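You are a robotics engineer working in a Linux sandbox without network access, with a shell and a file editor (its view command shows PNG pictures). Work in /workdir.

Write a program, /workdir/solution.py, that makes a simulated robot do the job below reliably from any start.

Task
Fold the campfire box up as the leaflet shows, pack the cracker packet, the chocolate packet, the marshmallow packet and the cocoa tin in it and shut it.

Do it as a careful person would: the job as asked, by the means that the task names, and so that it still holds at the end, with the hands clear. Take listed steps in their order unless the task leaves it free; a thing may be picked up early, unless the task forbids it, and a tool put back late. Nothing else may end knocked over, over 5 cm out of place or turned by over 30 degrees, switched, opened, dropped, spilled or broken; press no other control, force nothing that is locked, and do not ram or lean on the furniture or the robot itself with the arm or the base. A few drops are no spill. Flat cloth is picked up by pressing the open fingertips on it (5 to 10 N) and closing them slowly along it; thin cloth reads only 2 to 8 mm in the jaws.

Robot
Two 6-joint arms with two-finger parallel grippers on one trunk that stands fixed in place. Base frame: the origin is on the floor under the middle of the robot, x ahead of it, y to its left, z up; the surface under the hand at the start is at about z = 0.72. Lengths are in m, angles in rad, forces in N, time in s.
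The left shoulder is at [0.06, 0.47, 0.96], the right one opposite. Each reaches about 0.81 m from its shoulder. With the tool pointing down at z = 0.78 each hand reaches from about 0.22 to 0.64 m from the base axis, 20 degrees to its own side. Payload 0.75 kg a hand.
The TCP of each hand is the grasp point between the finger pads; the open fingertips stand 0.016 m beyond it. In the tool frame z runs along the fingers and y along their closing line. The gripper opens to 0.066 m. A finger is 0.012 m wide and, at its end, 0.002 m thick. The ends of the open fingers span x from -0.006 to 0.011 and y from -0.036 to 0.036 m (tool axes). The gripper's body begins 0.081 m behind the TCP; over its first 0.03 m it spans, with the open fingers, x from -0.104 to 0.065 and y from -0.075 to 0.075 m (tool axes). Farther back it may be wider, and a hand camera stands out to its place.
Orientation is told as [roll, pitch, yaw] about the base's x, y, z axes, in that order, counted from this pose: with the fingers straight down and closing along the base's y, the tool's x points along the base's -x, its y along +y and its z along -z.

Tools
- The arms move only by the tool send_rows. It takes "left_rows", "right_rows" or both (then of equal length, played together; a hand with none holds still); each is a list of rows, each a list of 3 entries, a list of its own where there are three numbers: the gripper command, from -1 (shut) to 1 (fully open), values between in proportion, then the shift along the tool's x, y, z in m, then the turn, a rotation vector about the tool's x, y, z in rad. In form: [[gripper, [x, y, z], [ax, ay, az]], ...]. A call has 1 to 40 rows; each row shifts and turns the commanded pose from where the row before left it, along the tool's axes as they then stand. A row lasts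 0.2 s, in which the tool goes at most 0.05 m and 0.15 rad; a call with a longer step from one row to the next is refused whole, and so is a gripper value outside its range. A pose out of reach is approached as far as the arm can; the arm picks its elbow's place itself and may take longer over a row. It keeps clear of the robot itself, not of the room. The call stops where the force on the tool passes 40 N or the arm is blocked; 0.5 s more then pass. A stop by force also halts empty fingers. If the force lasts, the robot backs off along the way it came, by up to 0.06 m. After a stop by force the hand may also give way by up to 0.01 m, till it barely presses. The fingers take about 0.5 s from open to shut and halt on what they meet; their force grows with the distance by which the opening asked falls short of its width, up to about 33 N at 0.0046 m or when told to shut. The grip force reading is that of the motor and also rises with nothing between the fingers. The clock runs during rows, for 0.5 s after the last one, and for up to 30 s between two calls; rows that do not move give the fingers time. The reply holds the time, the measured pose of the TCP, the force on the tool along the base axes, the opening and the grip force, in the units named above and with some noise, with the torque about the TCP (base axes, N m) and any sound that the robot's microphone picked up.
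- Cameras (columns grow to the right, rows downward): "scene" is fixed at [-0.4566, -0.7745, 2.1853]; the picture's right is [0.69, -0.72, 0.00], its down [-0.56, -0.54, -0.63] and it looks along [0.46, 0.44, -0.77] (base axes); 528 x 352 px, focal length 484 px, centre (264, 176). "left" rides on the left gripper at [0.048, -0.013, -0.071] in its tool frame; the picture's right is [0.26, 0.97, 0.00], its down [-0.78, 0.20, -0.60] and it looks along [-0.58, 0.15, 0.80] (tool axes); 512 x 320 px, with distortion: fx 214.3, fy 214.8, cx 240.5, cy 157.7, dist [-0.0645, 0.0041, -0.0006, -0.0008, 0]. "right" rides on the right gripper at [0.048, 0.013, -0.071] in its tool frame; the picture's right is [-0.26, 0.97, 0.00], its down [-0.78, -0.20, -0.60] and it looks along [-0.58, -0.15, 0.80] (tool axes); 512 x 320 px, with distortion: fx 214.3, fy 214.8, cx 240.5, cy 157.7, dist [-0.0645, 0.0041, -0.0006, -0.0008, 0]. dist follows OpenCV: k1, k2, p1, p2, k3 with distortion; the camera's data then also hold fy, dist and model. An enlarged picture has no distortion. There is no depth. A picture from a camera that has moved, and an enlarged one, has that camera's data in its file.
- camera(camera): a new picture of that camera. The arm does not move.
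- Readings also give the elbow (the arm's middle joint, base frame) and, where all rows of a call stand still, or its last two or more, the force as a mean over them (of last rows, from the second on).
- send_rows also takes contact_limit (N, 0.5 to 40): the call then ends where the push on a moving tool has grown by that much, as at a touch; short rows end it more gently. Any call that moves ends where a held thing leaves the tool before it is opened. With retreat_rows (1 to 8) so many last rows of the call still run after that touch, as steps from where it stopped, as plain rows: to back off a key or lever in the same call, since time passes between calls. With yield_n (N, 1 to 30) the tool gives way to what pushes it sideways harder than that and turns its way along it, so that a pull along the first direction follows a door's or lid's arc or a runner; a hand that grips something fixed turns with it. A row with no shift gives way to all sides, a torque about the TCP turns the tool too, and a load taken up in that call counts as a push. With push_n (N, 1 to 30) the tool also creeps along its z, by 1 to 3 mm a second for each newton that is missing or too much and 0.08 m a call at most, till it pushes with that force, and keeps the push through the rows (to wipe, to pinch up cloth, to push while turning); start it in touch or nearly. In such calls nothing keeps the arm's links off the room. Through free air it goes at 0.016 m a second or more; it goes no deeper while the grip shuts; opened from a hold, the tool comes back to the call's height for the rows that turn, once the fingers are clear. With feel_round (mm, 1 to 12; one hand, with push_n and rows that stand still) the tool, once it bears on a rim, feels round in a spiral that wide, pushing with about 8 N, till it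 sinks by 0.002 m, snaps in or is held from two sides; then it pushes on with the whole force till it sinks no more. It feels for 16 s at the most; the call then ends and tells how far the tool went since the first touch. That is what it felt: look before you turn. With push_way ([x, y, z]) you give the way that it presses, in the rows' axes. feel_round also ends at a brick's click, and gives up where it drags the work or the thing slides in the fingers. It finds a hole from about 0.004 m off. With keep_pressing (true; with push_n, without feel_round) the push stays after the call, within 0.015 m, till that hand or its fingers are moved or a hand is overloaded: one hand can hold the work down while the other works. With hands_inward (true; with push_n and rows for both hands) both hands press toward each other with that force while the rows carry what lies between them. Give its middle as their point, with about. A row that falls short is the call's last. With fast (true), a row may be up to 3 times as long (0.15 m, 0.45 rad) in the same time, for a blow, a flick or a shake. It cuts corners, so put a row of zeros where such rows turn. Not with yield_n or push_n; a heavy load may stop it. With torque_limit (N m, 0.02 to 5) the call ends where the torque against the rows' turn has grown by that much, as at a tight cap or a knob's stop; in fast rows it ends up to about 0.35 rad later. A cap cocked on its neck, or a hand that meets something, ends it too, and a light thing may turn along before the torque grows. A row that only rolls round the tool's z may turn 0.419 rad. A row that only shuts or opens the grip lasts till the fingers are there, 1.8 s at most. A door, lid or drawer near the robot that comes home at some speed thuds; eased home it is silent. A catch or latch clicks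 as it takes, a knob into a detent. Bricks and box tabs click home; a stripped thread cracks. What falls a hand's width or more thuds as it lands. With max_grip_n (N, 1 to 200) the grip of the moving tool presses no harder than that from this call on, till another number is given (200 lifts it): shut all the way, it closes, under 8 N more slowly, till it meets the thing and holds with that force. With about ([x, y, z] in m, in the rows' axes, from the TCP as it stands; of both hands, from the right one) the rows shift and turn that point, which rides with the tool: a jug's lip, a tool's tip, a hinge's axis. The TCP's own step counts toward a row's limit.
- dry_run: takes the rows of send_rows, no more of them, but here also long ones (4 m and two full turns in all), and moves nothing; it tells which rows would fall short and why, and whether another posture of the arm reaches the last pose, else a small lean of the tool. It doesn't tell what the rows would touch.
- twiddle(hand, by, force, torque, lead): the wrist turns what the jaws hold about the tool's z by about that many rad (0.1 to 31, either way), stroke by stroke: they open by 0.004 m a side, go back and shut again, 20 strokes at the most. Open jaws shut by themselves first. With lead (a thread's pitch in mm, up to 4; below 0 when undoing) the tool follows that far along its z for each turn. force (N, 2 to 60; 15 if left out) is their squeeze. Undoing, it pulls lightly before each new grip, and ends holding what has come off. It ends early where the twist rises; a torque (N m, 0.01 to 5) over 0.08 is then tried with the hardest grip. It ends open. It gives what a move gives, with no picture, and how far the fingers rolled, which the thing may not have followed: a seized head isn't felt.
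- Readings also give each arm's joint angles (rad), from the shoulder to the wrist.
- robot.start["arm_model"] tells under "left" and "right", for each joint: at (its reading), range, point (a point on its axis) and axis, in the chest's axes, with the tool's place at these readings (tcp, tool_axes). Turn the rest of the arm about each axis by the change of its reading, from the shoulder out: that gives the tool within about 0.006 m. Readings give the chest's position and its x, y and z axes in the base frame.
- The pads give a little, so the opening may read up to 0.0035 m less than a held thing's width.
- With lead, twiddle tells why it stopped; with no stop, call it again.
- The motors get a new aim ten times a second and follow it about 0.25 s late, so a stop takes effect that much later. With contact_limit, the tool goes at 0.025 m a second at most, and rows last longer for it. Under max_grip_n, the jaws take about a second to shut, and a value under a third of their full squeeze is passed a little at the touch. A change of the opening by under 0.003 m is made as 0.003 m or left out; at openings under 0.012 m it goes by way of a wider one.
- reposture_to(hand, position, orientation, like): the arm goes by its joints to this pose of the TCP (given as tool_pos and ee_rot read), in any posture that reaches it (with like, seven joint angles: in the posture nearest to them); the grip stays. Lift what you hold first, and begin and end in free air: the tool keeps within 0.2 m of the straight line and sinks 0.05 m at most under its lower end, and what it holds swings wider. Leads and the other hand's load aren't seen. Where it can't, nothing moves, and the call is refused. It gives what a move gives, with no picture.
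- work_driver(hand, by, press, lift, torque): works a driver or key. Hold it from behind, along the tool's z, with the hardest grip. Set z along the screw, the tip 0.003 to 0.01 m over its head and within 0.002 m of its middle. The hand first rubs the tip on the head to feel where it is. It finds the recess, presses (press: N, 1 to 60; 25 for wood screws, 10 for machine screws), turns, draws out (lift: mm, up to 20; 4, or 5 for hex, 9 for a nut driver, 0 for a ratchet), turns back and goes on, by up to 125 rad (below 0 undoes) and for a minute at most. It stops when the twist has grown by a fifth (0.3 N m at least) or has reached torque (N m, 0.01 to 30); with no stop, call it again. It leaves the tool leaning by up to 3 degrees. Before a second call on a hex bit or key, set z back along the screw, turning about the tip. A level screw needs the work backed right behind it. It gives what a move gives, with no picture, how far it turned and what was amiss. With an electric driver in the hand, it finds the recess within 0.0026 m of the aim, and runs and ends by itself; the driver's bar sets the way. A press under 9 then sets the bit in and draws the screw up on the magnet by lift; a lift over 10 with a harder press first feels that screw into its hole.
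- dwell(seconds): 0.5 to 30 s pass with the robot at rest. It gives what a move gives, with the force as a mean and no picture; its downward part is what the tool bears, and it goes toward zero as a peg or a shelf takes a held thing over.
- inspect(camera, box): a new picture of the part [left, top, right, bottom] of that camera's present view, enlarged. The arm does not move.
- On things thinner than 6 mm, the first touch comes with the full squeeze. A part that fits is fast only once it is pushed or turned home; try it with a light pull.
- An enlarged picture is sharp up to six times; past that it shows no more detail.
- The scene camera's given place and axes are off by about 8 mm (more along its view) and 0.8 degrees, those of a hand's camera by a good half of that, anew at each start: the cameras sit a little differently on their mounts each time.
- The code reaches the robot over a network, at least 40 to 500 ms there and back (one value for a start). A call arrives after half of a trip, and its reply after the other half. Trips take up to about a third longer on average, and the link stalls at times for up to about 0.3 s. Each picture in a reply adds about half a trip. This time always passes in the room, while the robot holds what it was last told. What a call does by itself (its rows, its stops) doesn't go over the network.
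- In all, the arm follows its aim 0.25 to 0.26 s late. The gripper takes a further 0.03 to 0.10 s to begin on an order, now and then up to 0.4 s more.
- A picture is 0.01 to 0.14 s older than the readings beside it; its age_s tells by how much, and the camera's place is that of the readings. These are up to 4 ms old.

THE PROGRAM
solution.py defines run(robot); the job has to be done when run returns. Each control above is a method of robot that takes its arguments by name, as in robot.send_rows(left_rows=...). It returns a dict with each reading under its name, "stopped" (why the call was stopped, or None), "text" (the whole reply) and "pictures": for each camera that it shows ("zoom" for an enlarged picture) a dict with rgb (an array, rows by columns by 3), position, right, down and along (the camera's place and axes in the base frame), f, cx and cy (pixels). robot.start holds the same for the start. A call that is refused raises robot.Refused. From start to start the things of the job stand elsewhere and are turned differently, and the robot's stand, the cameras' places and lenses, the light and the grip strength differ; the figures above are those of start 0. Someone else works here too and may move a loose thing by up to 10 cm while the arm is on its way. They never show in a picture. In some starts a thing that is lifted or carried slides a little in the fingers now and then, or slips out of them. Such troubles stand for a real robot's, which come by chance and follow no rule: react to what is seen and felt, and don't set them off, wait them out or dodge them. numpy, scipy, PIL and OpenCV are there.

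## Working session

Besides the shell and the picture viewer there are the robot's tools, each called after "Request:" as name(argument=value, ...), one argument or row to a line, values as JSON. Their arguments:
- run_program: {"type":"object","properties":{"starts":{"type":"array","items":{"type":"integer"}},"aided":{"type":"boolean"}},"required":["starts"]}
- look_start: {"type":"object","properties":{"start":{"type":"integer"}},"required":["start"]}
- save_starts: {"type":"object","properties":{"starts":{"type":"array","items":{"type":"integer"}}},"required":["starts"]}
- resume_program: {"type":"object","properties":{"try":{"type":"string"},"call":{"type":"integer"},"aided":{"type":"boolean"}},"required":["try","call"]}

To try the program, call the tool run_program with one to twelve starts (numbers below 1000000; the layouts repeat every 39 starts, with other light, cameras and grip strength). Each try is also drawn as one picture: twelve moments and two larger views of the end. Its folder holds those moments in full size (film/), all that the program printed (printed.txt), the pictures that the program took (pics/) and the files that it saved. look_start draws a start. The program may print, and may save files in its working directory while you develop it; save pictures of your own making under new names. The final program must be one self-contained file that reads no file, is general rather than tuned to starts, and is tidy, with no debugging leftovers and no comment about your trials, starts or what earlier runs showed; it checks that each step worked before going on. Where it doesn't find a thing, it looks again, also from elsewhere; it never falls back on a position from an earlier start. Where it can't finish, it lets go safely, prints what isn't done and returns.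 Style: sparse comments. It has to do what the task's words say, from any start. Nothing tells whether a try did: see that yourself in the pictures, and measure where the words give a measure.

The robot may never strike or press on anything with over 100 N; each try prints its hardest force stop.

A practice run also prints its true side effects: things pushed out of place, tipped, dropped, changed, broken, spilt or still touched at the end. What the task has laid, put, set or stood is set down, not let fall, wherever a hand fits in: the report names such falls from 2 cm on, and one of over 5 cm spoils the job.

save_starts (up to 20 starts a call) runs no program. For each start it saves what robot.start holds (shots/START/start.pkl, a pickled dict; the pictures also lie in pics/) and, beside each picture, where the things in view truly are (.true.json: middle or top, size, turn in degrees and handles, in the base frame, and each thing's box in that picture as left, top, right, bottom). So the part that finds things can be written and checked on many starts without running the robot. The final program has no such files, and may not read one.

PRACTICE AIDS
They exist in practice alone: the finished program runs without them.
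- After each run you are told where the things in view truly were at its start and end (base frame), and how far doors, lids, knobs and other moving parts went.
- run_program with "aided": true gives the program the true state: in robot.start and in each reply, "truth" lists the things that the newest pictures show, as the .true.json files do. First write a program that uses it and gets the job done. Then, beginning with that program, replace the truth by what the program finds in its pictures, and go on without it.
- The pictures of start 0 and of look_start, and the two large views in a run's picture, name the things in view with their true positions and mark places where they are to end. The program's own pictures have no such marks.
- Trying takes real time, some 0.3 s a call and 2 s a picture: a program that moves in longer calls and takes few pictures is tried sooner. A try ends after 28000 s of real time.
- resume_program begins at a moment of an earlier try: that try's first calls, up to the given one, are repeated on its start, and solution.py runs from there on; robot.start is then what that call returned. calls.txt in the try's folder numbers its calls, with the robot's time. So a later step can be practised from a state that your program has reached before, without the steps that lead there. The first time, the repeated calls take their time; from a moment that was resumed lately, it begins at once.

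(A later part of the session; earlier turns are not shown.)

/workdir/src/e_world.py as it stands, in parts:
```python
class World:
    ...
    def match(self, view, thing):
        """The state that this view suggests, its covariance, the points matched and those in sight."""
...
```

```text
truly, parts that move: campfire box front wall turns from 90 (shut) to 0 (open) degrees: -0 at the start, -0.2 to 90.6 on the way, 89.4 at the end; campfire box wall top turns from 90 (shut) to 0 (open) degrees: -0 at the start, -0 to 98.2 on the way, 92.6 at the end; campfire box inner wall turns from 90 (shut) to 0 (open) degrees: -0 at the start, -0.2 to 109.7 on the way, 86.5 at the end; campfire box left front ear turns from 90 (shut) to 0 (open) degrees: -0 at the start, -62.1 to 165.5 on the way, 89.6 at the end; campfire box right front ear turns from 90 (shut) to 0 (open) degrees: -0 at the start, -74.4 to 172 on the way, 89.6 at the end; campfire box left side turns from 90 (shut) to 0 (open) degrees: 0 at the start, 0 to 157.4 on the way, 89.9 at the end; campfire box lid turns from 90 (shut) to 0 (open) degrees: 0 at the start, -1.4 to 93.4 on the way, 93.4 at the end; campfire box right side turns from 90 (shut) to 0 (open) degrees: 0 at the start, 0 to 161.2 on the way, 90.4 at the end

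start 33: the program ran to its end; ended at 2521 s after 1087 calls; force stops 0; side effects: none; picture: runs/090_start33/film.png
truly, at the start (base frame, m): campfire box middle [0.43, -0.004, 0.721], turned 16.0 degrees; cracker packet middle [0.408, -0.322, 0.734], turned 132.0 degrees; campfire box inside top [0.429, -0.003, 0.723], turned 16.0 degrees; chocolate packet middle [0.609, -0.375, 0.729], turned 95.0 degrees; marshmallow packet middle [0.688, 0.311, 0.734], turned -101.0 degrees; cocoa tin middle [0.445, 0.445, 0.734], turned -163.0 degrees; campfire box lid middle [0.368, 0.205, 0.721], turned to 0.0 degrees (shut 90.0, open 0.0); campfire box back wall middle [0.398, 0.103, 0.721], turned to -0.0 degrees (shut 90.0, open 0.0); campfire box right lid wing middle [0.469, 0.238, 0.721], turned to 0.0 degrees (shut 90.0, open 0.0); campfire box left lid wing middle [0.265, 0.178, 0.721], turned to 0.0 degrees (shut 90.0, open 0.0); campfire box left front ear middle [0.35, -0.145, 0.721], turned to -0.0 degrees (shut 90.0, open 0.0); campfire box lid flap middle [0.339, 0.303, 0.721], turned to 0.0 degrees (shut 90.0, open 0.0); campfire box right back ear middle [0.51, 0.135, 0.721], turned to 0.0 degrees (shut 90.0, open 0.0); campfire box left back ear middle [0.287, 0.069, 0.721], turned to 0.0 degrees (shut 90.0, open 0.0); campfire box left side middle [0.318, -0.037, 0.721], turned to 0.0 degrees (shut 90.0, open 0.0); campfire box front wall middle [0.461, -0.112, 0.721], turned to -0.0 degrees (shut 90.0, open 0.0)
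truly, at the end (base frame, m): campfire box middle [0.398, -0.013, 0.721], turned -1.0 degrees; cracker packet middle [0.374, 0.023, 0.737], turned -180.0 degrees; campfire box inside top [0.398, -0.011, 0.723], turned -1.0 degrees; chocolate packet middle [0.431, -0.038, 0.732], turned 179.0 degrees; marshmallow packet middle [0.355, -0.042, 0.737], turned 179.0 degrees; cocoa tin middle [0.461, 0.02, 0.737], turned 165.0 degrees; campfire box left side middle [0.306, -0.012, 0.747], turned to 89.2 degrees (shut 90.0, open 0.0); campfire box left lid wing middle [0.312, -0.008, 0.753], turned to 92.9 degrees (shut 90.0, open 0.0); campfire box wall top middle [0.397, -0.097, 0.772], turned to 89.7 degrees (shut 90.0, open 0.0); campfire box front wall middle [0.397, -0.1, 0.747], turned to 89.4 degrees (shut 90.0, open 0.0); campfire box lid flap middle [0.397, -0.088, 0.752], turned to 87.5 degrees (shut 90.0, open 0.0); campfire box inner wall middle [0.397, -0.093, 0.747], turned to 89.5 degrees (shut 90.0, open 0.0); campfire box lid middle [0.398, -0.006, 0.772], turned to 92.1 degrees (shut 90.0, open 0.0); campfire box left back ear middle [0.336, 0.071, 0.747], turned to 89.4 degrees (shut 90.0, open 0.0)
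truly, parts that move: campfire box lid turns from 90 (shut) to 0 (open) degrees: 0 at the start, -0.1 to 92.1 on the way, 92.1 at the end; campfire box back wall turns from 90 (shut) to 0 (open) degrees: -0 at the start, -0.8 to 90.6 on the way, 87.4 at the end; campfire box right lid wing turns from 90 (shut) to 0 (open) degrees: 0 at the start, 0 to 155.8 on the way, 91.7 at the end; campfire box left lid wing turns from 90 (shut) to 0 (open) degrees: 0 at the start, 0 to 156.9 on the way, 92.9 at the end; campfire box left front ear turns from 90 (shut) to 0 (open) degrees: -0 at the start, -55.2 to 171.5 on the way, 89.6 at the end; campfire box lid flap turns from 90 (shut) to 0 (open) degrees: 0 at the start, 0 to 107.1 on the way, 87.5 at the end; campfire box right back ear turns from 90 (shut) to 0 (open) degrees: 0 at the start, -44.6 to 172 on the way, 89.4 at the end; campfire box left back ear turns from 90 (shut) to 0 (open) degrees: 0 at the start, -55.6 to 158.2 on the way, 89.4 at the end

start 34: the program ran to its end; ended at 2500 s after 1212 calls; force stops 0; side effects: none; picture: runs/090_start34/film.png
truly, at the start (base frame, m): campfire box middle [0.413, -0.063, 0.721], turned 23.0 degrees; cracker packet middle [0.433, -0.498, 0.734], turned 74.0 degrees; campfire box inside top [0.413, -0.061, 0.723], turned 23.0 degrees; chocolate packet middle [0.333, -0.497, 0.729], turned -67.0 degrees; marshmallow packet middle [0.556, 0.334, 0.734], turned -10.0 degrees; cocoa tin middle [0.551, 0.209, 0.734], turned -90.0 degrees; campfire box left front ear middle [0.349, -0.212, 0.721], turned to -0.0 degrees (shut 90.0, open 0.0); campfire box inner wall middle [0.478, -0.218, 0.721], turned to -0.0 degrees (shut 90.0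, open 0.0); campfire box wall top middle [0.467, -0.192, 0.721], turned to -0.0 degrees (shut 90.0, open 0.0); campfire box front wall middle [0.456, -0.166, 0.721], turned to -0.0 degrees (shut 90.0, open 0.0); campfire box back wall middle [0.37, 0.04, 0.721], turned to -0.0 degrees (shut 90.0, open 0.0); campfire box lid middle [0.33, 0.139, 0.721], turned to 0.0 degrees (shut 90.0, open 0.0); campfire box left side middle [0.306, -0.108, 0.721], turned to 0.0 degrees (shut 90.0, open 0.0); campfire box left back ear middle [0.263, -0.005, 0.721], turned to 0.0 degrees (shut 90.0, open 0.0); campfire box left lid wing middle [0.23, 0.101, 0.721], turned to 0.0 degrees (shut 90.0, open 0.0); campfire box right front ear middle [0.564, -0.122, 0.721], turned to -0.0 degrees (shut 90.0, open 0.0)
truly, at the end (base frame, m): campfire box middle [0.399, -0.013, 0.721], turned -1.0 degrees; cracker packet middle [0.376, 0.023, 0.737], turned 179.0 degrees; campfire box inside top [0.399, -0.011, 0.723], turned -1.0 degrees; chocolate packet middle [0.429, -0.044, 0.732], turned -1.0 degrees; marshmallow packet middle [0.355, -0.047, 0.737], turned 178.0 degrees; cocoa tin middle [0.453, 0.021, 0.737], turned -152.0 degrees; campfire box left back ear middle [0.337, 0.072, 0.747], turned to 89.4 degrees (shut 90.0, open 0.0); campfire box left lid wing middle [0.313, -0.007, 0.749], turned to 93.0 degrees (shut 90.0, open 0.0); campfire box left side middle [0.307, -0.011, 0.747], turned to 89.7 degrees (shut 90.0, open 0.0); campfire box back wall middle [0.4, 0.074, 0.747], turned to 87.6 degrees (shut 90.0, open 0.0); campfire box lid middle [0.399, -0.006, 0.769], turned to 94.3 degrees (shut 90.0, open 0.0)
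truly, parts that move: campfire box left front ear turns from 90 (shut) to 0 (open) degrees: -0 at the start, -50.9 to 162.9 on the way, 89.6 at the end; campfire box inner wall turns from 90 (shut) to 0 (open) degrees: -0 at the start, -0 to 109.4 on the way, 85.1 at the end; campfire box wall top turns from 90 (shut) to 0 (open) degrees: -0 at the start, -0.1 to 98.2 on the way, 94.1 at the end; campfire box front wall turns from 90 (shut) to 0 (open) degrees: -0 at the start, -0 to 90.6 on the way, 89.5 at the end; campfire box back wall turns from 90 (shut) to 0 (open) degrees: -0 at the start, -0.3 to 90.5 on the way, 87.6 at the end; campfire box lid turns from 90 (shut) to 0 (open) degrees: 0 at the start, -0.1 to 94.3 on the way, 94.3 at the end; campfire box left side turns from 90 (shut) to 0 (open) degrees: 0 at the start, 0 to 154 on the way, 89.7 at the end; campfire box left back ear turns from 90 (shut) to 0 (open) degrees: 0 at the start, -51.3 to 160.5 on the way, 89.4 at the end

start 35: the program ran to its end; ended at 2290 s after 1126 calls; force stops 0; side effects: none; picture: runs/090_start35/film.png
truly, at the start (base frame, m): campfire box middle [0.467, 0.011, 0.721], turned 4.0 degrees; cracker packet middle [0.518, -0.394, 0.734], turned 92.0 degrees; campfire box inside top [0.467, 0.013, 0.723], turned 4.0 degrees; chocolate packet middle [0.622, -0.238, 0.729], turned 32.0 degrees; marshmallow packet middle [0.333, 0.385, 0.734], turned 123.0 degrees; cocoa tin middle [0.485, 0.43, 0.734], turned 48.0 degrees; campfire box lid middle [0.453, 0.229, 0.721], turned to 0.0 degrees (shut 90.0, open 0.0); campfire box left lid wing middle [0.346, 0.225, 0.721], turned to 0.0 degrees (shut 90.0, open 0.0); campfire box lid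 flap middle [0.446, 0.33, 0.721], turned to 0.0 degrees (shut 90.0, open 0.0); campfire box left front ear middle [0.358, -0.109, 0.721], turned to -0.0 degrees (shut 90.0, open 0.0); campfire box back wall middle [0.46, 0.122, 0.721], turned to -0.0 degrees (shut 90.0, open 0.0); campfire box left back ear middle [0.344, 0.114, 0.721], turned to 0.0 degrees (shut 90.0, open 0.0); campfire box right lid wing middle [0.559, 0.239, 0.721], turned to 0.0 degrees (shut 90.0, open 0.0); campfire box left side middle [0.35, 0.003, 0.721], turned to 0.0 degrees (shut 90.0, open 0.0); campfire box wall top middle [0.476, -0.129, 0.721], turned to -0.0 degrees (shut 90.0, open 0.0); campfire box front wall middle [0.474, -0.101, 0.721], turned to -0.0 degrees (shut 90.0, open 0.0)
truly, at the end (base frame, m): campfire box middle [0.396, -0.011, 0.721], turned -1.0 degrees; cracker packet middle [0.372, 0.024, 0.737], turned -1.0 degrees; campfire box inside top [0.396, -0.009, 0.723], turned -1.0 degrees; chocolate packet middle [0.423, -0.039, 0.732], turned -1.0 degrees; cocoa tin middle [0.45, 0.021, 0.737], turned 47.0 degrees; long log middle [0.344, -0.89, 0.729], turned 0.0 degrees; long log middle [0.344, -0.941, 0.729], turned 0.0 degrees; short log middle [0.525, -0.89, 0.729], turned 0.0 degrees
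truly, parts that move: campfire box lid turns from 90 (shut) to 0 (open) degrees: 0 at the start, -1.3 to 93.3 on the way, 93.3 at the end; campfire box left lid wing turns from 90 (shut) to 0 (open) degrees: 0 at the start, 0 to 157 on the way, 93.4 at the end; campfire box lid flap turns from 90 (shut) to 0 (open) degrees: 0 at the start, 0 to 112.5 on the way, 86.4 at the end; campfire box left front ear turns from 90 (shut) to 0 (open) degrees: -0 at the start, -61.9 to 157.9 on the way, 89.6 at the end; campfire box back wall turns from 90 (shut) to 0 (open) degrees: -0 at the start, -0.4 to 90.5 on the way, 87.6 at the end; campfire box left back ear turns from 90 (shut) to 0 (open) degrees: 0 at the start, -62.3 to 169.1 on the way, 89.4 at the end; campfire box right lid wing turns from 90 (shut) to 0 (open) degrees: 0 at the start, 0 to 163.5 on the way, 97.2 at the end; campfire box left side turns from 90 (shut) to 0 (open) degrees: 0 at the start, 0 to 157.3 on the way, 89.9 at the end

start 36: the program ran to its end; ended at 2357 s after 1125 calls; force stops 0; side effects: none; picture: runs/090_start36/film.png
truly, at the start (base frame, m): campfire box middle [0.373, -0.09, 0.721], turned 4.0 degrees; cracker packet middle [0.551, -0.37, 0.734], turned -30.0 degrees; campfire box inside top [0.373, -0.088, 0.723], turned 4.0 degrees; chocolate packet middle [0.331, -0.38, 0.729], turned 70.0 degrees; marshmallow packet middle [0.597, 0.32, 0.734], turned -124.0 degrees; cocoa tin middle [0.284, 0.406, 0.734], turned 44.0 degrees; campfire box lid middle [0.36, 0.128, 0.721], turned to 0.0 degrees (shut 90.0, open 0.0); campfire box left lid wing middle [0.253, 0.124, 0.721], turned to 0.0 degrees (shut 90.0, open 0.0); campfire box back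 wall middle [0.366, 0.021, 0.721], turned to -0.0 degrees (shut 90.0, open 0.0); campfire box lid flap middle [0.353, 0.23, 0.721], turned to 0.0 degrees (shut 90.0, open 0.0); campfire box wall top middle [0.382, -0.23, 0.721], turned to -0.0 degrees (shut 90.0, open 0.0); campfire box inner wall middle [0.384, -0.258, 0.721], turned to -0.0 degrees (shut 90.0, open 0.0); campfire box front wall middle [0.38, -0.202, 0.721], turned to -0.0 degrees (shut 90.0, open 0.0); campfire box left back ear middle [0.25, 0.014, 0.721], turned to 0.0 degrees (shut 90.0, open 0.0); campfire box right lid wing middle [0.466, 0.138, 0.721], turned to 0.0 degrees (shut 90.0, open 0.0); campfire box right front ear middle [0.497, -0.195, 0.721], turned to -0.0 degrees (shut 90.0, open 0.0)
truly, at the end (base frame, m): campfire box middle [0.391, -0.015, 0.721], turned 0.0 degrees; cracker packet middle [0.368, 0.02, 0.737], turned 0.0 degrees; campfire box inside top [0.391, -0.013, 0.723], turned 0.0 degrees; chocolate packet middle [0.419, -0.043, 0.732], turned 180.0 degrees; marshmallow packet middle [0.343, -0.046, 0.737], turned 179.0 degrees; cocoa tin middle [0.444, 0.021, 0.737], turned -15.0 degrees
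truly, parts that move: campfire box lid turns from 90 (shut) to 0 (open) degrees: 0 at the start, -1.3 to 93.5 on the way, 93.5 at the end; campfire box left lid wing turns from 90 (shut) to 0 (open) degrees: 0 at the start, 0 to 158.8 on the way, 93.8 at the end; campfire box back wall turns from 90 (shut) to 0 (open) degrees: -0 at the start, -0.4 to 90.5 on the way, 87.6 at the end; campfire box lid flap turns from 90 (shut) to 0 (open) degrees: 0 at the start, 0 to 112 on the way, 86.2 at the end; campfire box wall top turns from 90 (shut) to 0 (open) degrees: -0 at the start, -0 to 98.2 on the way, 91.7 at the end; campfire box inner wall turns from 90 (shut) to 0 (open) degrees: -0 at the start, -0 to 109.1 on the way, 87.5 at the end; campfire box front wall turns from 90 (shut) to 0 (open) degrees: -0 at the start, -0 to 91.5 on the way, 89.4 at the end; campfire box left back ear turns from 90 (shut) to 0 (open) degrees: 0 at the start, -36.9 to 172 on the way, 89.4 at the end

start 37: the program ran to its end; ended at 2312 s after 1014 calls; force stops 0; side effects: none; picture: runs/090_start37/film.png
truly, at the start (base frame, m): campfire box middle [0.437, -0.141, 0.721], turned 31.0 degrees; cracker packet middle [0.691, -0.37, 0.734], turned -124.0 degrees; campfire box inside top [0.436, -0.14, 0.723], turned 31.0 degrees; chocolate packet middle [0.473, -0.421, 0.729], turned -55.0 degrees; marshmallow packet middle [0.555, 0.339, 0.734], turned 90.0 degrees; cocoa tin middle [0.392, 0.217, 0.734], turned -133.0 degrees; campfire box left front ear middle [0.394, -0.298, 0.721], turned to -0.0 degrees (shut 90.0, open 0.0); campfire box left side middle [0.337, -0.201, 0.721], turned to 0.0 degrees (shut 90.0, open 0.0); campfire box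 front wall middle [0.494, -0.237, 0.721], turned to -0.0 degrees (shut 90.0, open 0.0); campfire box wall top middle [0.509, -0.262, 0.721], turned to -0.0 degrees (shut 90.0, open 0.0); campfire box lid middle [0.325, 0.046, 0.721], turned to 0.0 degrees (shut 90.0, open 0.0); campfire box inner wall middle [0.523, -0.286, 0.721], turned to -0.0 degrees (shut 90.0, open 0.0); campfire box right lid wing middle [0.415, 0.103, 0.721], turned to 0.0 degrees (shut 90.0, open 0.0); campfire box lid flap middle [0.273, 0.134, 0.721], turned to 0.0 degrees (shut 90.0, open 0.0); campfire box back wall middle [0.38, -0.045, 0.721], turned to -0.0 degrees (shut 90.0, open 0.0); campfire box left lid wing middle [0.232, -0.006, 0.721], turned to 0.0 degrees (shut 90.0, open 0.0)
truly, at the end (base frame, m): campfire box middle [0.395, -0.012, 0.721], turned -1.0 degrees; cracker packet middle [0.373, 0.023, 0.737], turned -1.0 degrees; campfire box inside top [0.395, -0.01, 0.723], turned -1.0 degrees; chocolate packet middle [0.425, -0.039, 0.732], turned -2.0 degrees; cocoa tin middle [0.451, 0.021, 0.737], turned 167.0 degrees
truly, parts that move: campfire box left front ear turns from 90 (shut) to 0 (open) degrees: -0 at the start, -48.6 to 168.6 on the way, 89.6 at the end; campfire box left side turns from 90 (shut) to 0 (open) degrees: 0 at the start, 0 to 153.3 on the way, 89.7 at the end; campfire box front wall turns from 90 (shut) to 0 (open) degrees: -0 at the start, -0 to 90.6 on the way, 89.4 at the end; campfire box wall top turns from 90 (shut) to 0 (open) degrees: -0 at the start, -0 to 98.4 on the way, 90.8 at the end; campfire box lid turns from 90 (shut) to 0 (open) degrees: 0 at the start, -0.9 to 93.6 on the way, 93.6 at the end; campfire box inner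 wall turns from 90 (shut) to 0 (open) degrees: -0 at the start, -0 to 109.8 on the way, 88.4 at the end; campfire box right lid wing turns from 90 (shut) to 0 (open) degrees: 0 at the start, 0 to 158 on the way, 93.9 at the end; campfire box lid flap turns from 90 (shut) to 0 (open) degrees: 0 at the start, 0 to 110.2 on the way, 86.2 at the end
```

```bash
cd /workdir && dev/st 090
```

```text
090_start10: survey 37;make_room 94;raise_sides 449;tuck_ears 500;lock_front 587;crease_lid 1000;trouble fill Failed('the things do not lie clear of the lid');fill 1151;shut 1229;
090_start26: survey 37;make_room 55;raise_sides 336;tuck_ears 387;lock_front 500;crease_lid 857;fill 1008;shut 1086;
090_start28: survey 37;make_room 92;raise_sides 478;tuck_ears 529;lock_front 643;crease_lid 1242;fill 1413;shut 1491;
090_start29: survey 37;make_room 74;raise_sides 427;tuck_ears 478;trouble lock_front Failed('the tabs do not click home');trouble lock_front Failed('the tabs do not click home');trouble lock_front Failed('the tabs do not click home');trouble lock_front Failed('the tabs do not click home');GAVE UP lock_front the tabs do not click home;
090_start30: survey 37;make_room 75;raise_sides 350;tuck_ears 401;lock_front 509;crease_lid 796;fill 965;shut 1043;
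090_start31: survey 37;make_room 57;raise_sides 330;tuck_ears 381;lock_front 486;crease_lid 737;fill 885;shut 963;
090_start32: survey 37;make_room 74;raise_sides 381;tuck_ears 447;lock_front 569;crease_lid 923;fill 1065;shut 1143;
090_start33: survey 37;make_room 64;raise_sides 350;tuck_ears 401;lock_front 501;crease_lid 840;fill 1009;shut 1087;
090_start34: survey 37;make_room 73;raise_sides 449;tuck_ears 501;lock_front 621;crease_lid 1013;fill 1134;shut 1212;
090_start35: survey 37;make_room 92;raise_sides 437;tuck_ears 489;lock_front 610;crease_lid 927;fill 1048;shut 1126;
090_start36: survey 37;make_room 73;raise_sides 366;tuck_ears 417;lock_front 523;crease_lid 921;fill 1047;shut 1125;
090_start37: survey 37;make_room 73;raise_sides 315;tuck_ears 366;lock_front 489;crease_lid 787;trouble fill Failed('no pose within reach');fill 936;shut 1014;
```

```bash
cd /workdir && cp -r src /tmp/src_bak_90
cat > dev/fl2 <<'EOF'
#!/bin/bash
# like fl but keeps the front creases
awk -v a=$2 -v b=$3 '{ if (match($0,/^#[0-9]+/)) n=substr($0,2,RLENGTH-1)+0; if (n>=a && n<=b) print }' runs/$1/out.txt | sed -E 's/ e\[[^]]*\]//g; s/ T[-0-9.]+//; s/ (lbe|rbe|lfe|rfe|ls|rs|lw|rw|lf|llw|rlw)=[-0-9]+//g' | cut -c1-${4:-170}
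EOF
chmod +x dev/fl2; dev/fl2 090_start29 479 625 140 | grep -vE "travel|let_go" | awk 'NR<8 || NR>22' | head -110
```

```text
  VIEW 481 right ok n40 1.00 | b[-0 -3 0]
#482 1008 fold r[3 -160 30] F[-6 -5 2] o66 b[-0 -3 0]  
#483 1010 seat r A[-8.3 8.5 -3.7] B[57.4 4.2] o65.9 S0 F[-1 -2 3] b[-0 -3 0]  
#484 1011 seat r A[-8.1 4.6 -3.7] B[57.7 0.4] o65.9 S0 F[0 -0 10] b[-0 -3 0]  
#485 1012 seat r A[-8.0 4.5 -3.8] B[57.8 0.2] o65.9 S0 F[-1 -1 22] b[-0 -3 0]  
#486 1013 seat r A[-8.0 3.9 -3.1] B[57.8 0.4] o65.9 S0 F[3 2 20] b[-0 -3 0]  
#487 1014 seat r A[-7.8 3.3 -2.6] B[57.6 0.3] o65.5 S0 F[3 1 20] b[-0 -3 0]  
#506 1050 seat r A[-8.2 4.6 -3.9] B[56.8 0.2] o65.2 S0 F[-1 -0 24] wt=1 b[-0 -3 0]  
#507 1051 seat r A[-8.2 4.0 -3.3] B[56.9 0.3] o65.2 S0 F[1 3 20] wt=1 b[-0 -3 0]  
#508 1052 seat r A[-8.3 3.2 -2.5] B[56.9 0.3] o65.2 S0 F[0 2 19] wt=1 b[-0 -3 0]  
#509 1053 seat r A[-8.4 3.1 -1.8] B[57.4 0.9] o65.9 S0 F[4 5 21] wt=1 b[-0 -3 0]  
#510 1054 move r A[-8.3 3.0 -1.7] B[57.2 1.0] o65.5 S0 F[3 3 22] wt=1 b[-0 -3 0]  
#511 grip A[-7.6 3.0] B[53.5 1.2] o61.2 S8 Fz22 wt=1 b[-0 -3 0]  
#512 1056 move r A[-7.6 3.0 -1.7] B[53.5 1.2] o61.2 S9 F[3 3 20] wt=1 b[-0 -3 0]  
#513 grip A[-7.5 2.9] B[53.3 1.1] o60.8 S12 Fz23 wt=1 b[-0 -3 0]  
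#514 1064 move r A[-7.7 3.5 9.6] B[51.9 13.6] o60.5 S12 F[7 6 23] iw=7 wt=7 b[-0 -3 0]  
#515 grip A[-7.7 3.5] B[51.9 13.6] o60.5 S13 Fz25 iw=7 wt=7 b[-0 -3 0]  
#516 1067 move r A[-7.9 3.4 18.3] B[48.9 22.2] o59.8 S12 F[10 8 28] iw=13 wt=12 b[-0 -3 0]  
#517 grip A[-7.7 3.5] B[48.6 22.2] o59.4 S12 Fz27 iw=13 wt=12 b[-0 -3 0]  
#518 1074 move r A[-7.7 3.8 25.3] B[45.4 28.9] o58.7 S9 F[12 9 28] iw=19 wt=15 b[-0 -3 0]  
#519 grip A[-7.7 3.8] B[45.3 28.9] o58.7 S9 Fz29 iw=20 wt=14 b[-0 -3 0]  
  VIEW 523 right ok n41 1.00 top=4 | iw=6 b[2 -3 -0]
#524 1088 fold r[1 -161 30] F[2 1 3] o66 iw=6 b[2 -3 -0]  
#525 1090 seat r A[-8.9 8.9 -3.6] B[56.9 4.7] o65.9 S0 F[-2 -2 2] iw=6 b[2 -3 -0]  
#526 1091 seat r A[-8.8 4.6 -3.7] B[57.0 0.4] o65.9 S0 F[-1 0 8] iw=6 b[2 -3 -0]  
#527 1093 seat r A[-8.7 4.5 -3.8] B[57.1 0.1] o65.9 S0 F[0 -1 28] iw=6 b[2 -3 -0]  
#528 1093 seat r A[-8.3 3.9 -3.3] B[57.1 0.1] o65.5 S0 F[2 4 22] iw=6 b[2 -3 -0]  
#529 1094 seat r A[-8.5 3.2 -2.4] B[57.4 0.4] o65.9 S0 F[3 4 19] iw=6 b[2 -3 -0]  
#530 1095 move r A[-8.5 3.2 -2.4] B[57.4 0.5] o65.9 S0 F[4 4 21] iw=6 b[2 -3 -0]  
#531 grip A[-8.2 3.1] B[52.9 0.6] o61.2 S8 Fz21 iw=6 b[2 -4 -0]  
#532 1098 move r A[-8.2 3.1 -2.4] B[52.9 0.6] o61.2 S8 F[3 4 22] iw=6 b[2 -4 -0]  
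#533 grip A[-8.1 3.0] B[52.7 0.6] o60.8 S8 Fz24 iw=6 b[2 -4 -0]  
#534 1105 move r A[-8.1 3.4 9.7] B[51.2 13.5] o60.1 S8 F[9 9 25] iw=14 wt=7 b[2 -3 -0]  
#535 grip A[-8.1 3.3] B[51.1 13.5] o60.1 S8 Fz25 iw=14 wt=7 b[2 -3 -0]  
#536 1113 move r A[-8.0 3.6 18.2] B[48.1 22.0] o59.0 S10 F[8 7 24] iw=20 wt=12 b[2 -3 -0]  
#537 grip A[-7.9 3.5] B[48.1 22.0] o59.0 S10 Fz24 iw=20 wt=12 b[2 -3 -0]  
#538 1121 move r A[-8.2 3.6 25.4] B[44.1 28.5] o58.0 S8 F[9 8 25] iw=28 wt=13 b[2 -3 -0]  
#539 grip A[-8.3 3.7] B[44.0 28.7] o58.0 S8 Fz24 iw=28 wt=13 b[2 -3 -0]  
  VIEW 543 right ok n41 1.00 top=9 | iw=11 b[1 -2 -0]
#546 1147 hold l[-2 29 7] F[-4 6 25] o0 b[2 -4 -0]  
  VIEW 548 right ok n53 1.00 top=10 | iw=11 b[0 -6 -0]
#549 1153 trace r A[70.8 48.2 -44.0] B[118.2 2.4] o65.9 S0 F[3 5 3] iw=11 b[1 -6 -0]  
#550 1154 trace r A[69.5 47.8 -43.9] B[117.0 2.2] o65.9 S0 F[12 8 13] iw=11 b[1 -6 -0]  
#551 1156 trace r A[44.8 48.0 -43.8] B[92.3 2.4] o65.9 S0 F[-2 -0 -1] fw=1 iw=13 wt=1 b[2 -6 -0] ERR stopped in row 3 (left hand): the force
#552 grip o9.7 S0 Fz3 fw=1 iw=13 wt=1 b[2 -6 -0]  
#553 1159 withdraw l[1 40 82] F[6 -6 -6] o10 fw=1 iw=13 wt=1 b[2 -6 -0]  
#554 grip o65.9 S0 Fz-1 fw=1 iw=13 wt=1 b[2 -6 -0]  
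#555 1162 withdraw r[2 -184 75] F[6 2 -6] o66 fw=1 iw=12 wt=1 b[2 -6 -0]  
  VIEW 562 scene ok n265 1.00 top=5 inner=8 | fw=1 iw=12 wt=1 b[-1 -1 0]
NOTE vacant front 321 7 308
  VIEW 561 right ok n66 0.99 top=5 inner=7 | fw=1 iw=12 wt=1 b[-0 -4 -0]
  VIEW 564 right ok n41 1.00 top=5 inner=10 | fw=1 iw=12 wt=1 b[-0 -3 0]
#565 1190 fold r[-0 -161 56] F[3 3 -5] o66 fw=1 iw=12 wt=1 b[-0 -3 0]  
#566 1192 seat r A[-7.7 14.3 0.1] B[58.2 14.4] o65.9 S0 F[1 1 3] fw=1 iw=12 wt=1 b[-0 -3 0]  
#567 1192 seat r A[-7.5 8.3 0.3] B[58.4 8.7] o65.9 S0 F[5 5 2] fw=1 iw=12 wt=1 b[-0 -3 0]  
#568 1194 seat r A[-9.8 3.4 0.2] B[56.1 3.6] o65.9 S0 F[5 4 4] iw=12 wt=1 b[-0 -3 0]  
#569 1195 seat r A[-10.6 3.2 -0.5] B[55.3 2.6] o65.9 S0 F[-5 -5 16] iw=12 wt=1 b[1 -3 0]  
#570 1196 move r A[-10.6 3.3 -0.4] B[55.3 2.8] o65.9 S0 F[3 1 18] iw=12 wt=1 b[1 -3 0]  
#571 grip A[-10.1 3.1] B[52.5 2.5] o62.6 S6 Fz18 iw=13 wt=1 b[1 -3 0]  
#572 1203 move r A[-10.1 3.1 -0.5] B[52.5 2.5] o62.6 S7 F[2 0 20] iw=13 wt=1 b[1 -3 0]  
#573 grip A[-10.1 3.1] B[52.5 2.5] o62.6 S6 Fz21 iw=13 wt=1 b[1 -3 0]  
#574 1210 move r A[-10.0 3.0 -0.4] B[52.6 2.6] o62.6 S6 F[-1 -2 19] iw=13 wt=1 b[1 -3 0]  
#575 grip A[-10.0 3.0] B[52.6 2.6] o62.6 S7 Fz20 iw=13 wt=1 b[1 -3 0]  
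#576 1212 move r A[-10.0 3.0 -0.4] B[52.6 2.6] o62.6 S6 F[1 -1 18] iw=13 wt=1 b[1 -3 0]  
#577 grip A[-10.0 3.0] B[52.6 2.6] o62.6 S6 Fz19 iw=13 wt=1 b[1 -3 0]  
#578 1215 move r A[-10.3 3.1 9.0] B[50.5 12.8] o61.6 S8 F[4 2 20] iw=20 wt=6 b[1 -3 0]  
#579 grip A[-10.2 3.1] B[50.6 12.8] o61.6 S7 Fz21 iw=20 wt=6 b[1 -3 0]  
#580 1222 move r A[-10.5 3.6 18.1] B[46.6 22.2] o60.1 S8 F[6 4 21] iw=28 wt=10 b[1 -3 0]  
#581 grip A[-10.5 3.5] B[46.6 22.4] o60.1 S7 Fz22 iw=28 wt=10 b[-0 -3 0]  
#582 1230 move r A[-10.5 3.7 25.1] B[42.7 28.6] o58.7 S8 F[9 7 23] iw=35 wt=12 b[-0 -3 0]  
#583 grip A[-10.3 3.8] B[42.4 28.6] o58.3 S8 Fz23 iw=36 wt=11 b[1 -3 0]  
  VIEW 587 right ok n40 1.00 top=9 inner=9 | iw=17 b[1 -3 -1]
#592 1259 hold l[-0 30 7] F[-7 12 29] o0 b[2 -4 -1]  
  VIEW 594 right ok n51 0.98 top=8 inner=9 | iw=17 b[-0 -6 -1]
#595 1265 trace r A[73.7 48.4 -43.8] B[121.2 2.8] o65.9 S0 F[2 6 3] iw=17 b[-0 -6 -1]  
#596 1266 trace r A[57.1 48.3 -43.8] B[104.6 2.7] o65.9 S0 F[1 4 4] iw=17 b[-0 -6 -1]  
#597 1268 trace r A[48.6 50.2 -44.0] B[96.1 4.5] o65.9 S0 F[3 6 4] iw=17 b[-0 -6 -1]  
#598 1269 trace r A[37.8 56.5 -43.9] B[85.3 10.8] o65.9 S1 F[1 1 -5] fw=4 iw=19 wt=2 b[-0 -6 -1]  
#599 1270 trace r A[32.2 73.1 -43.7] B[79.9 27.6] o65.9 S0 F[1 0 -7] fw=11 iw=22 wt=4 b[-0 -6 -1]  
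#600 1271 trace r A[24.2 91.2 -43.6] B[71.9 45.8] o65.9 S0 F[0 1 -8] fw=22 iw=24 wt=6 b[-0 -6 -1]  
#601 1273 trace r A[9.9 108.4 -43.4] B[57.7 63.1] o65.9 S0 F[2 1 -7] fw=37 iw=26 wt=7 b[1 -6 -1]  
#602 1274 trace r A[-6.6 120.4 -43.8] B[41.0 74.9] o65.9 S0 F[1 0 -6] fw=51 iw=26 wt=7 b[1 -6 -1]  
#603 1276 trace r A[-26.0 129.6 -43.7] B[21.7 84.1] o65.9 S0 F[5 4 3] fw=65 iw=26 wt=7 b[1 -6 -1]  
#604 1277 trace r A[-43.1 132.3 -43.8] B[4.5 86.7] o65.9 S0 F[6 4 2] fw=77 iw=26 wt=7 b[1 -6 -1]  
#605 1281 roll_in r A[109.1 48.7 -42.9] B[128.1 31.1] o25.9 S0 F[2 5 3] fw=36 iw=18 wt=1 b[1 -7 -1]  
#606 1282 trace r A[67.7 40.0 -42.8] B[82.2 26.6] o19.8 S0 F[3 4 4] fw=36 iw=18 wt=1 b[1 -7 -1]  
#607 1284 trace r A[53.1 58.1 -42.6] B[67.7 44.7] o19.8 S0 F[1 1 -5] fw=47 iw=18 wt=1 b[1 -7 -1]  
#608 1285 trace r A[39.3 67.8 -42.5] B[53.9 54.4] o19.8 S0 F[2 1 -5] fw=58 iw=18 wt=2 b[1 -7 -1]  
#609 1286 trace r A[21.6 76.4 -42.5] B[36.2 63.0] o19.8 S0 F[3 -0 -6] fw=72 iw=19 wt=2 b[1 -7 -1]  
#610 1288 trace r A[0.8 80.7 -40.1] B[18.1 66.1] o22.7 S0 F[5 5 4] fw=86 iw=21 wt=4 b[1 -7 -1]  
#611 1289 trace r A[-14.7 75.8 -35.6] B[11.1 57.4] o31.7 S0 F[7 2 5] fw=91 iw=32 wt=12 b[1 -7 -1]  
#612 1290 trace r A[-20.8 70.1 -31.2] B[11.8 50.2] o38.2 S2 F[2 1 9] fw=90 iw=49 wt=15 b[1 -7 -1]  
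#613 1291 trace r A[-14.8 57.6 -25.7] B[19.6 41.0] o38.2 S2 F[3 2 6] fw=83 iw=88 wt=14 b[1 -7 -1]  
#614 1292 trace r A[-14.3 51.8 -20.2] B[21.1 38.7] o37.8 S1 F[4 5 8] fw=83 iw=103 wt=13 b[1 -7 -1]  
#615 1292 trace r A[-17.7 49.4 -14.8] B[18.8 39.8] o37.8 S1 F[5 5 7] fw=88 iw=106 wt=12 b[1 -7 -1]  
#616 1294 trace r A[-32.0 52.1 -12.3] B[9.9 43.0] o42.8 S0 F[7 7 4] fw=90 iw=95 wt=8 b[1 -7 -1]  
#617 1295 trace r A[-36.2 45.6 -8.5] B[6.1 39.3] o42.8 S0 F[8 7 4] fw=90 iw=101 wt=9 b[1 -7 -1]  
#618 1296 trace r A[-32.8 40.1 -5.4] B[4.1 36.6] o37.1 S0 F[8 6 6] fw=90 iw=110 wt=10 b[1 -7 -1]  
#619 1297 seat_tabs r A[-32.9 33.9 -0.2] B[4.2 33.8] o37.1 S1 F[8 6 5] fw=90 iw=118 wt=10 b[1 -7 -1]  
#620 grip A[-28.3 33.4] B[3.7 33.6] o32.0 S3 Fz6 fw=90 iw=122 wt=10 b[1 -7 -1]  
#621 1299 seat_tabs r A[-28.2 29.5 -0.1] B[3.8 29.5] o32.0 S4 F[1 -1 12] fw=90 iw=123 wt=13 b[1 -7 -1]  
#623 1302 bear_down l[0 28 8] F[-4 4 6] o0 fw=90 iw=128 wt=18 b[2 -7 -1]  
#624 1303 bear_down l[1 26 8] F[-4 5 7] o0 fw=90 iw=128 wt=18 b[2 -8 -1]  
#625 1304 bear_down l[1 26 8] F[-5 6 10] o0 fw=90 iw=128 wt=18 b[3 -9 -1]  
```

```bash
cd /workdir; wc -l src/*.py; ls
```

```text
  113 src/a_geo.py
   92 src/b_shapes.py
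  110 src/c_view.py
   93 src/d_fit.py
  177 src/e_world.py
  113 src/f_arm.py
  182 src/g_rig.py
  161 src/h_lever.py
  120 src/i_scout.py
  364 src/j_job.py
  189 src/k_pack.py
  146 src/m_job.py
    8 src/z_run.py
 1868 total
dev
pics
runs
shots
solution.py
src
start0
```

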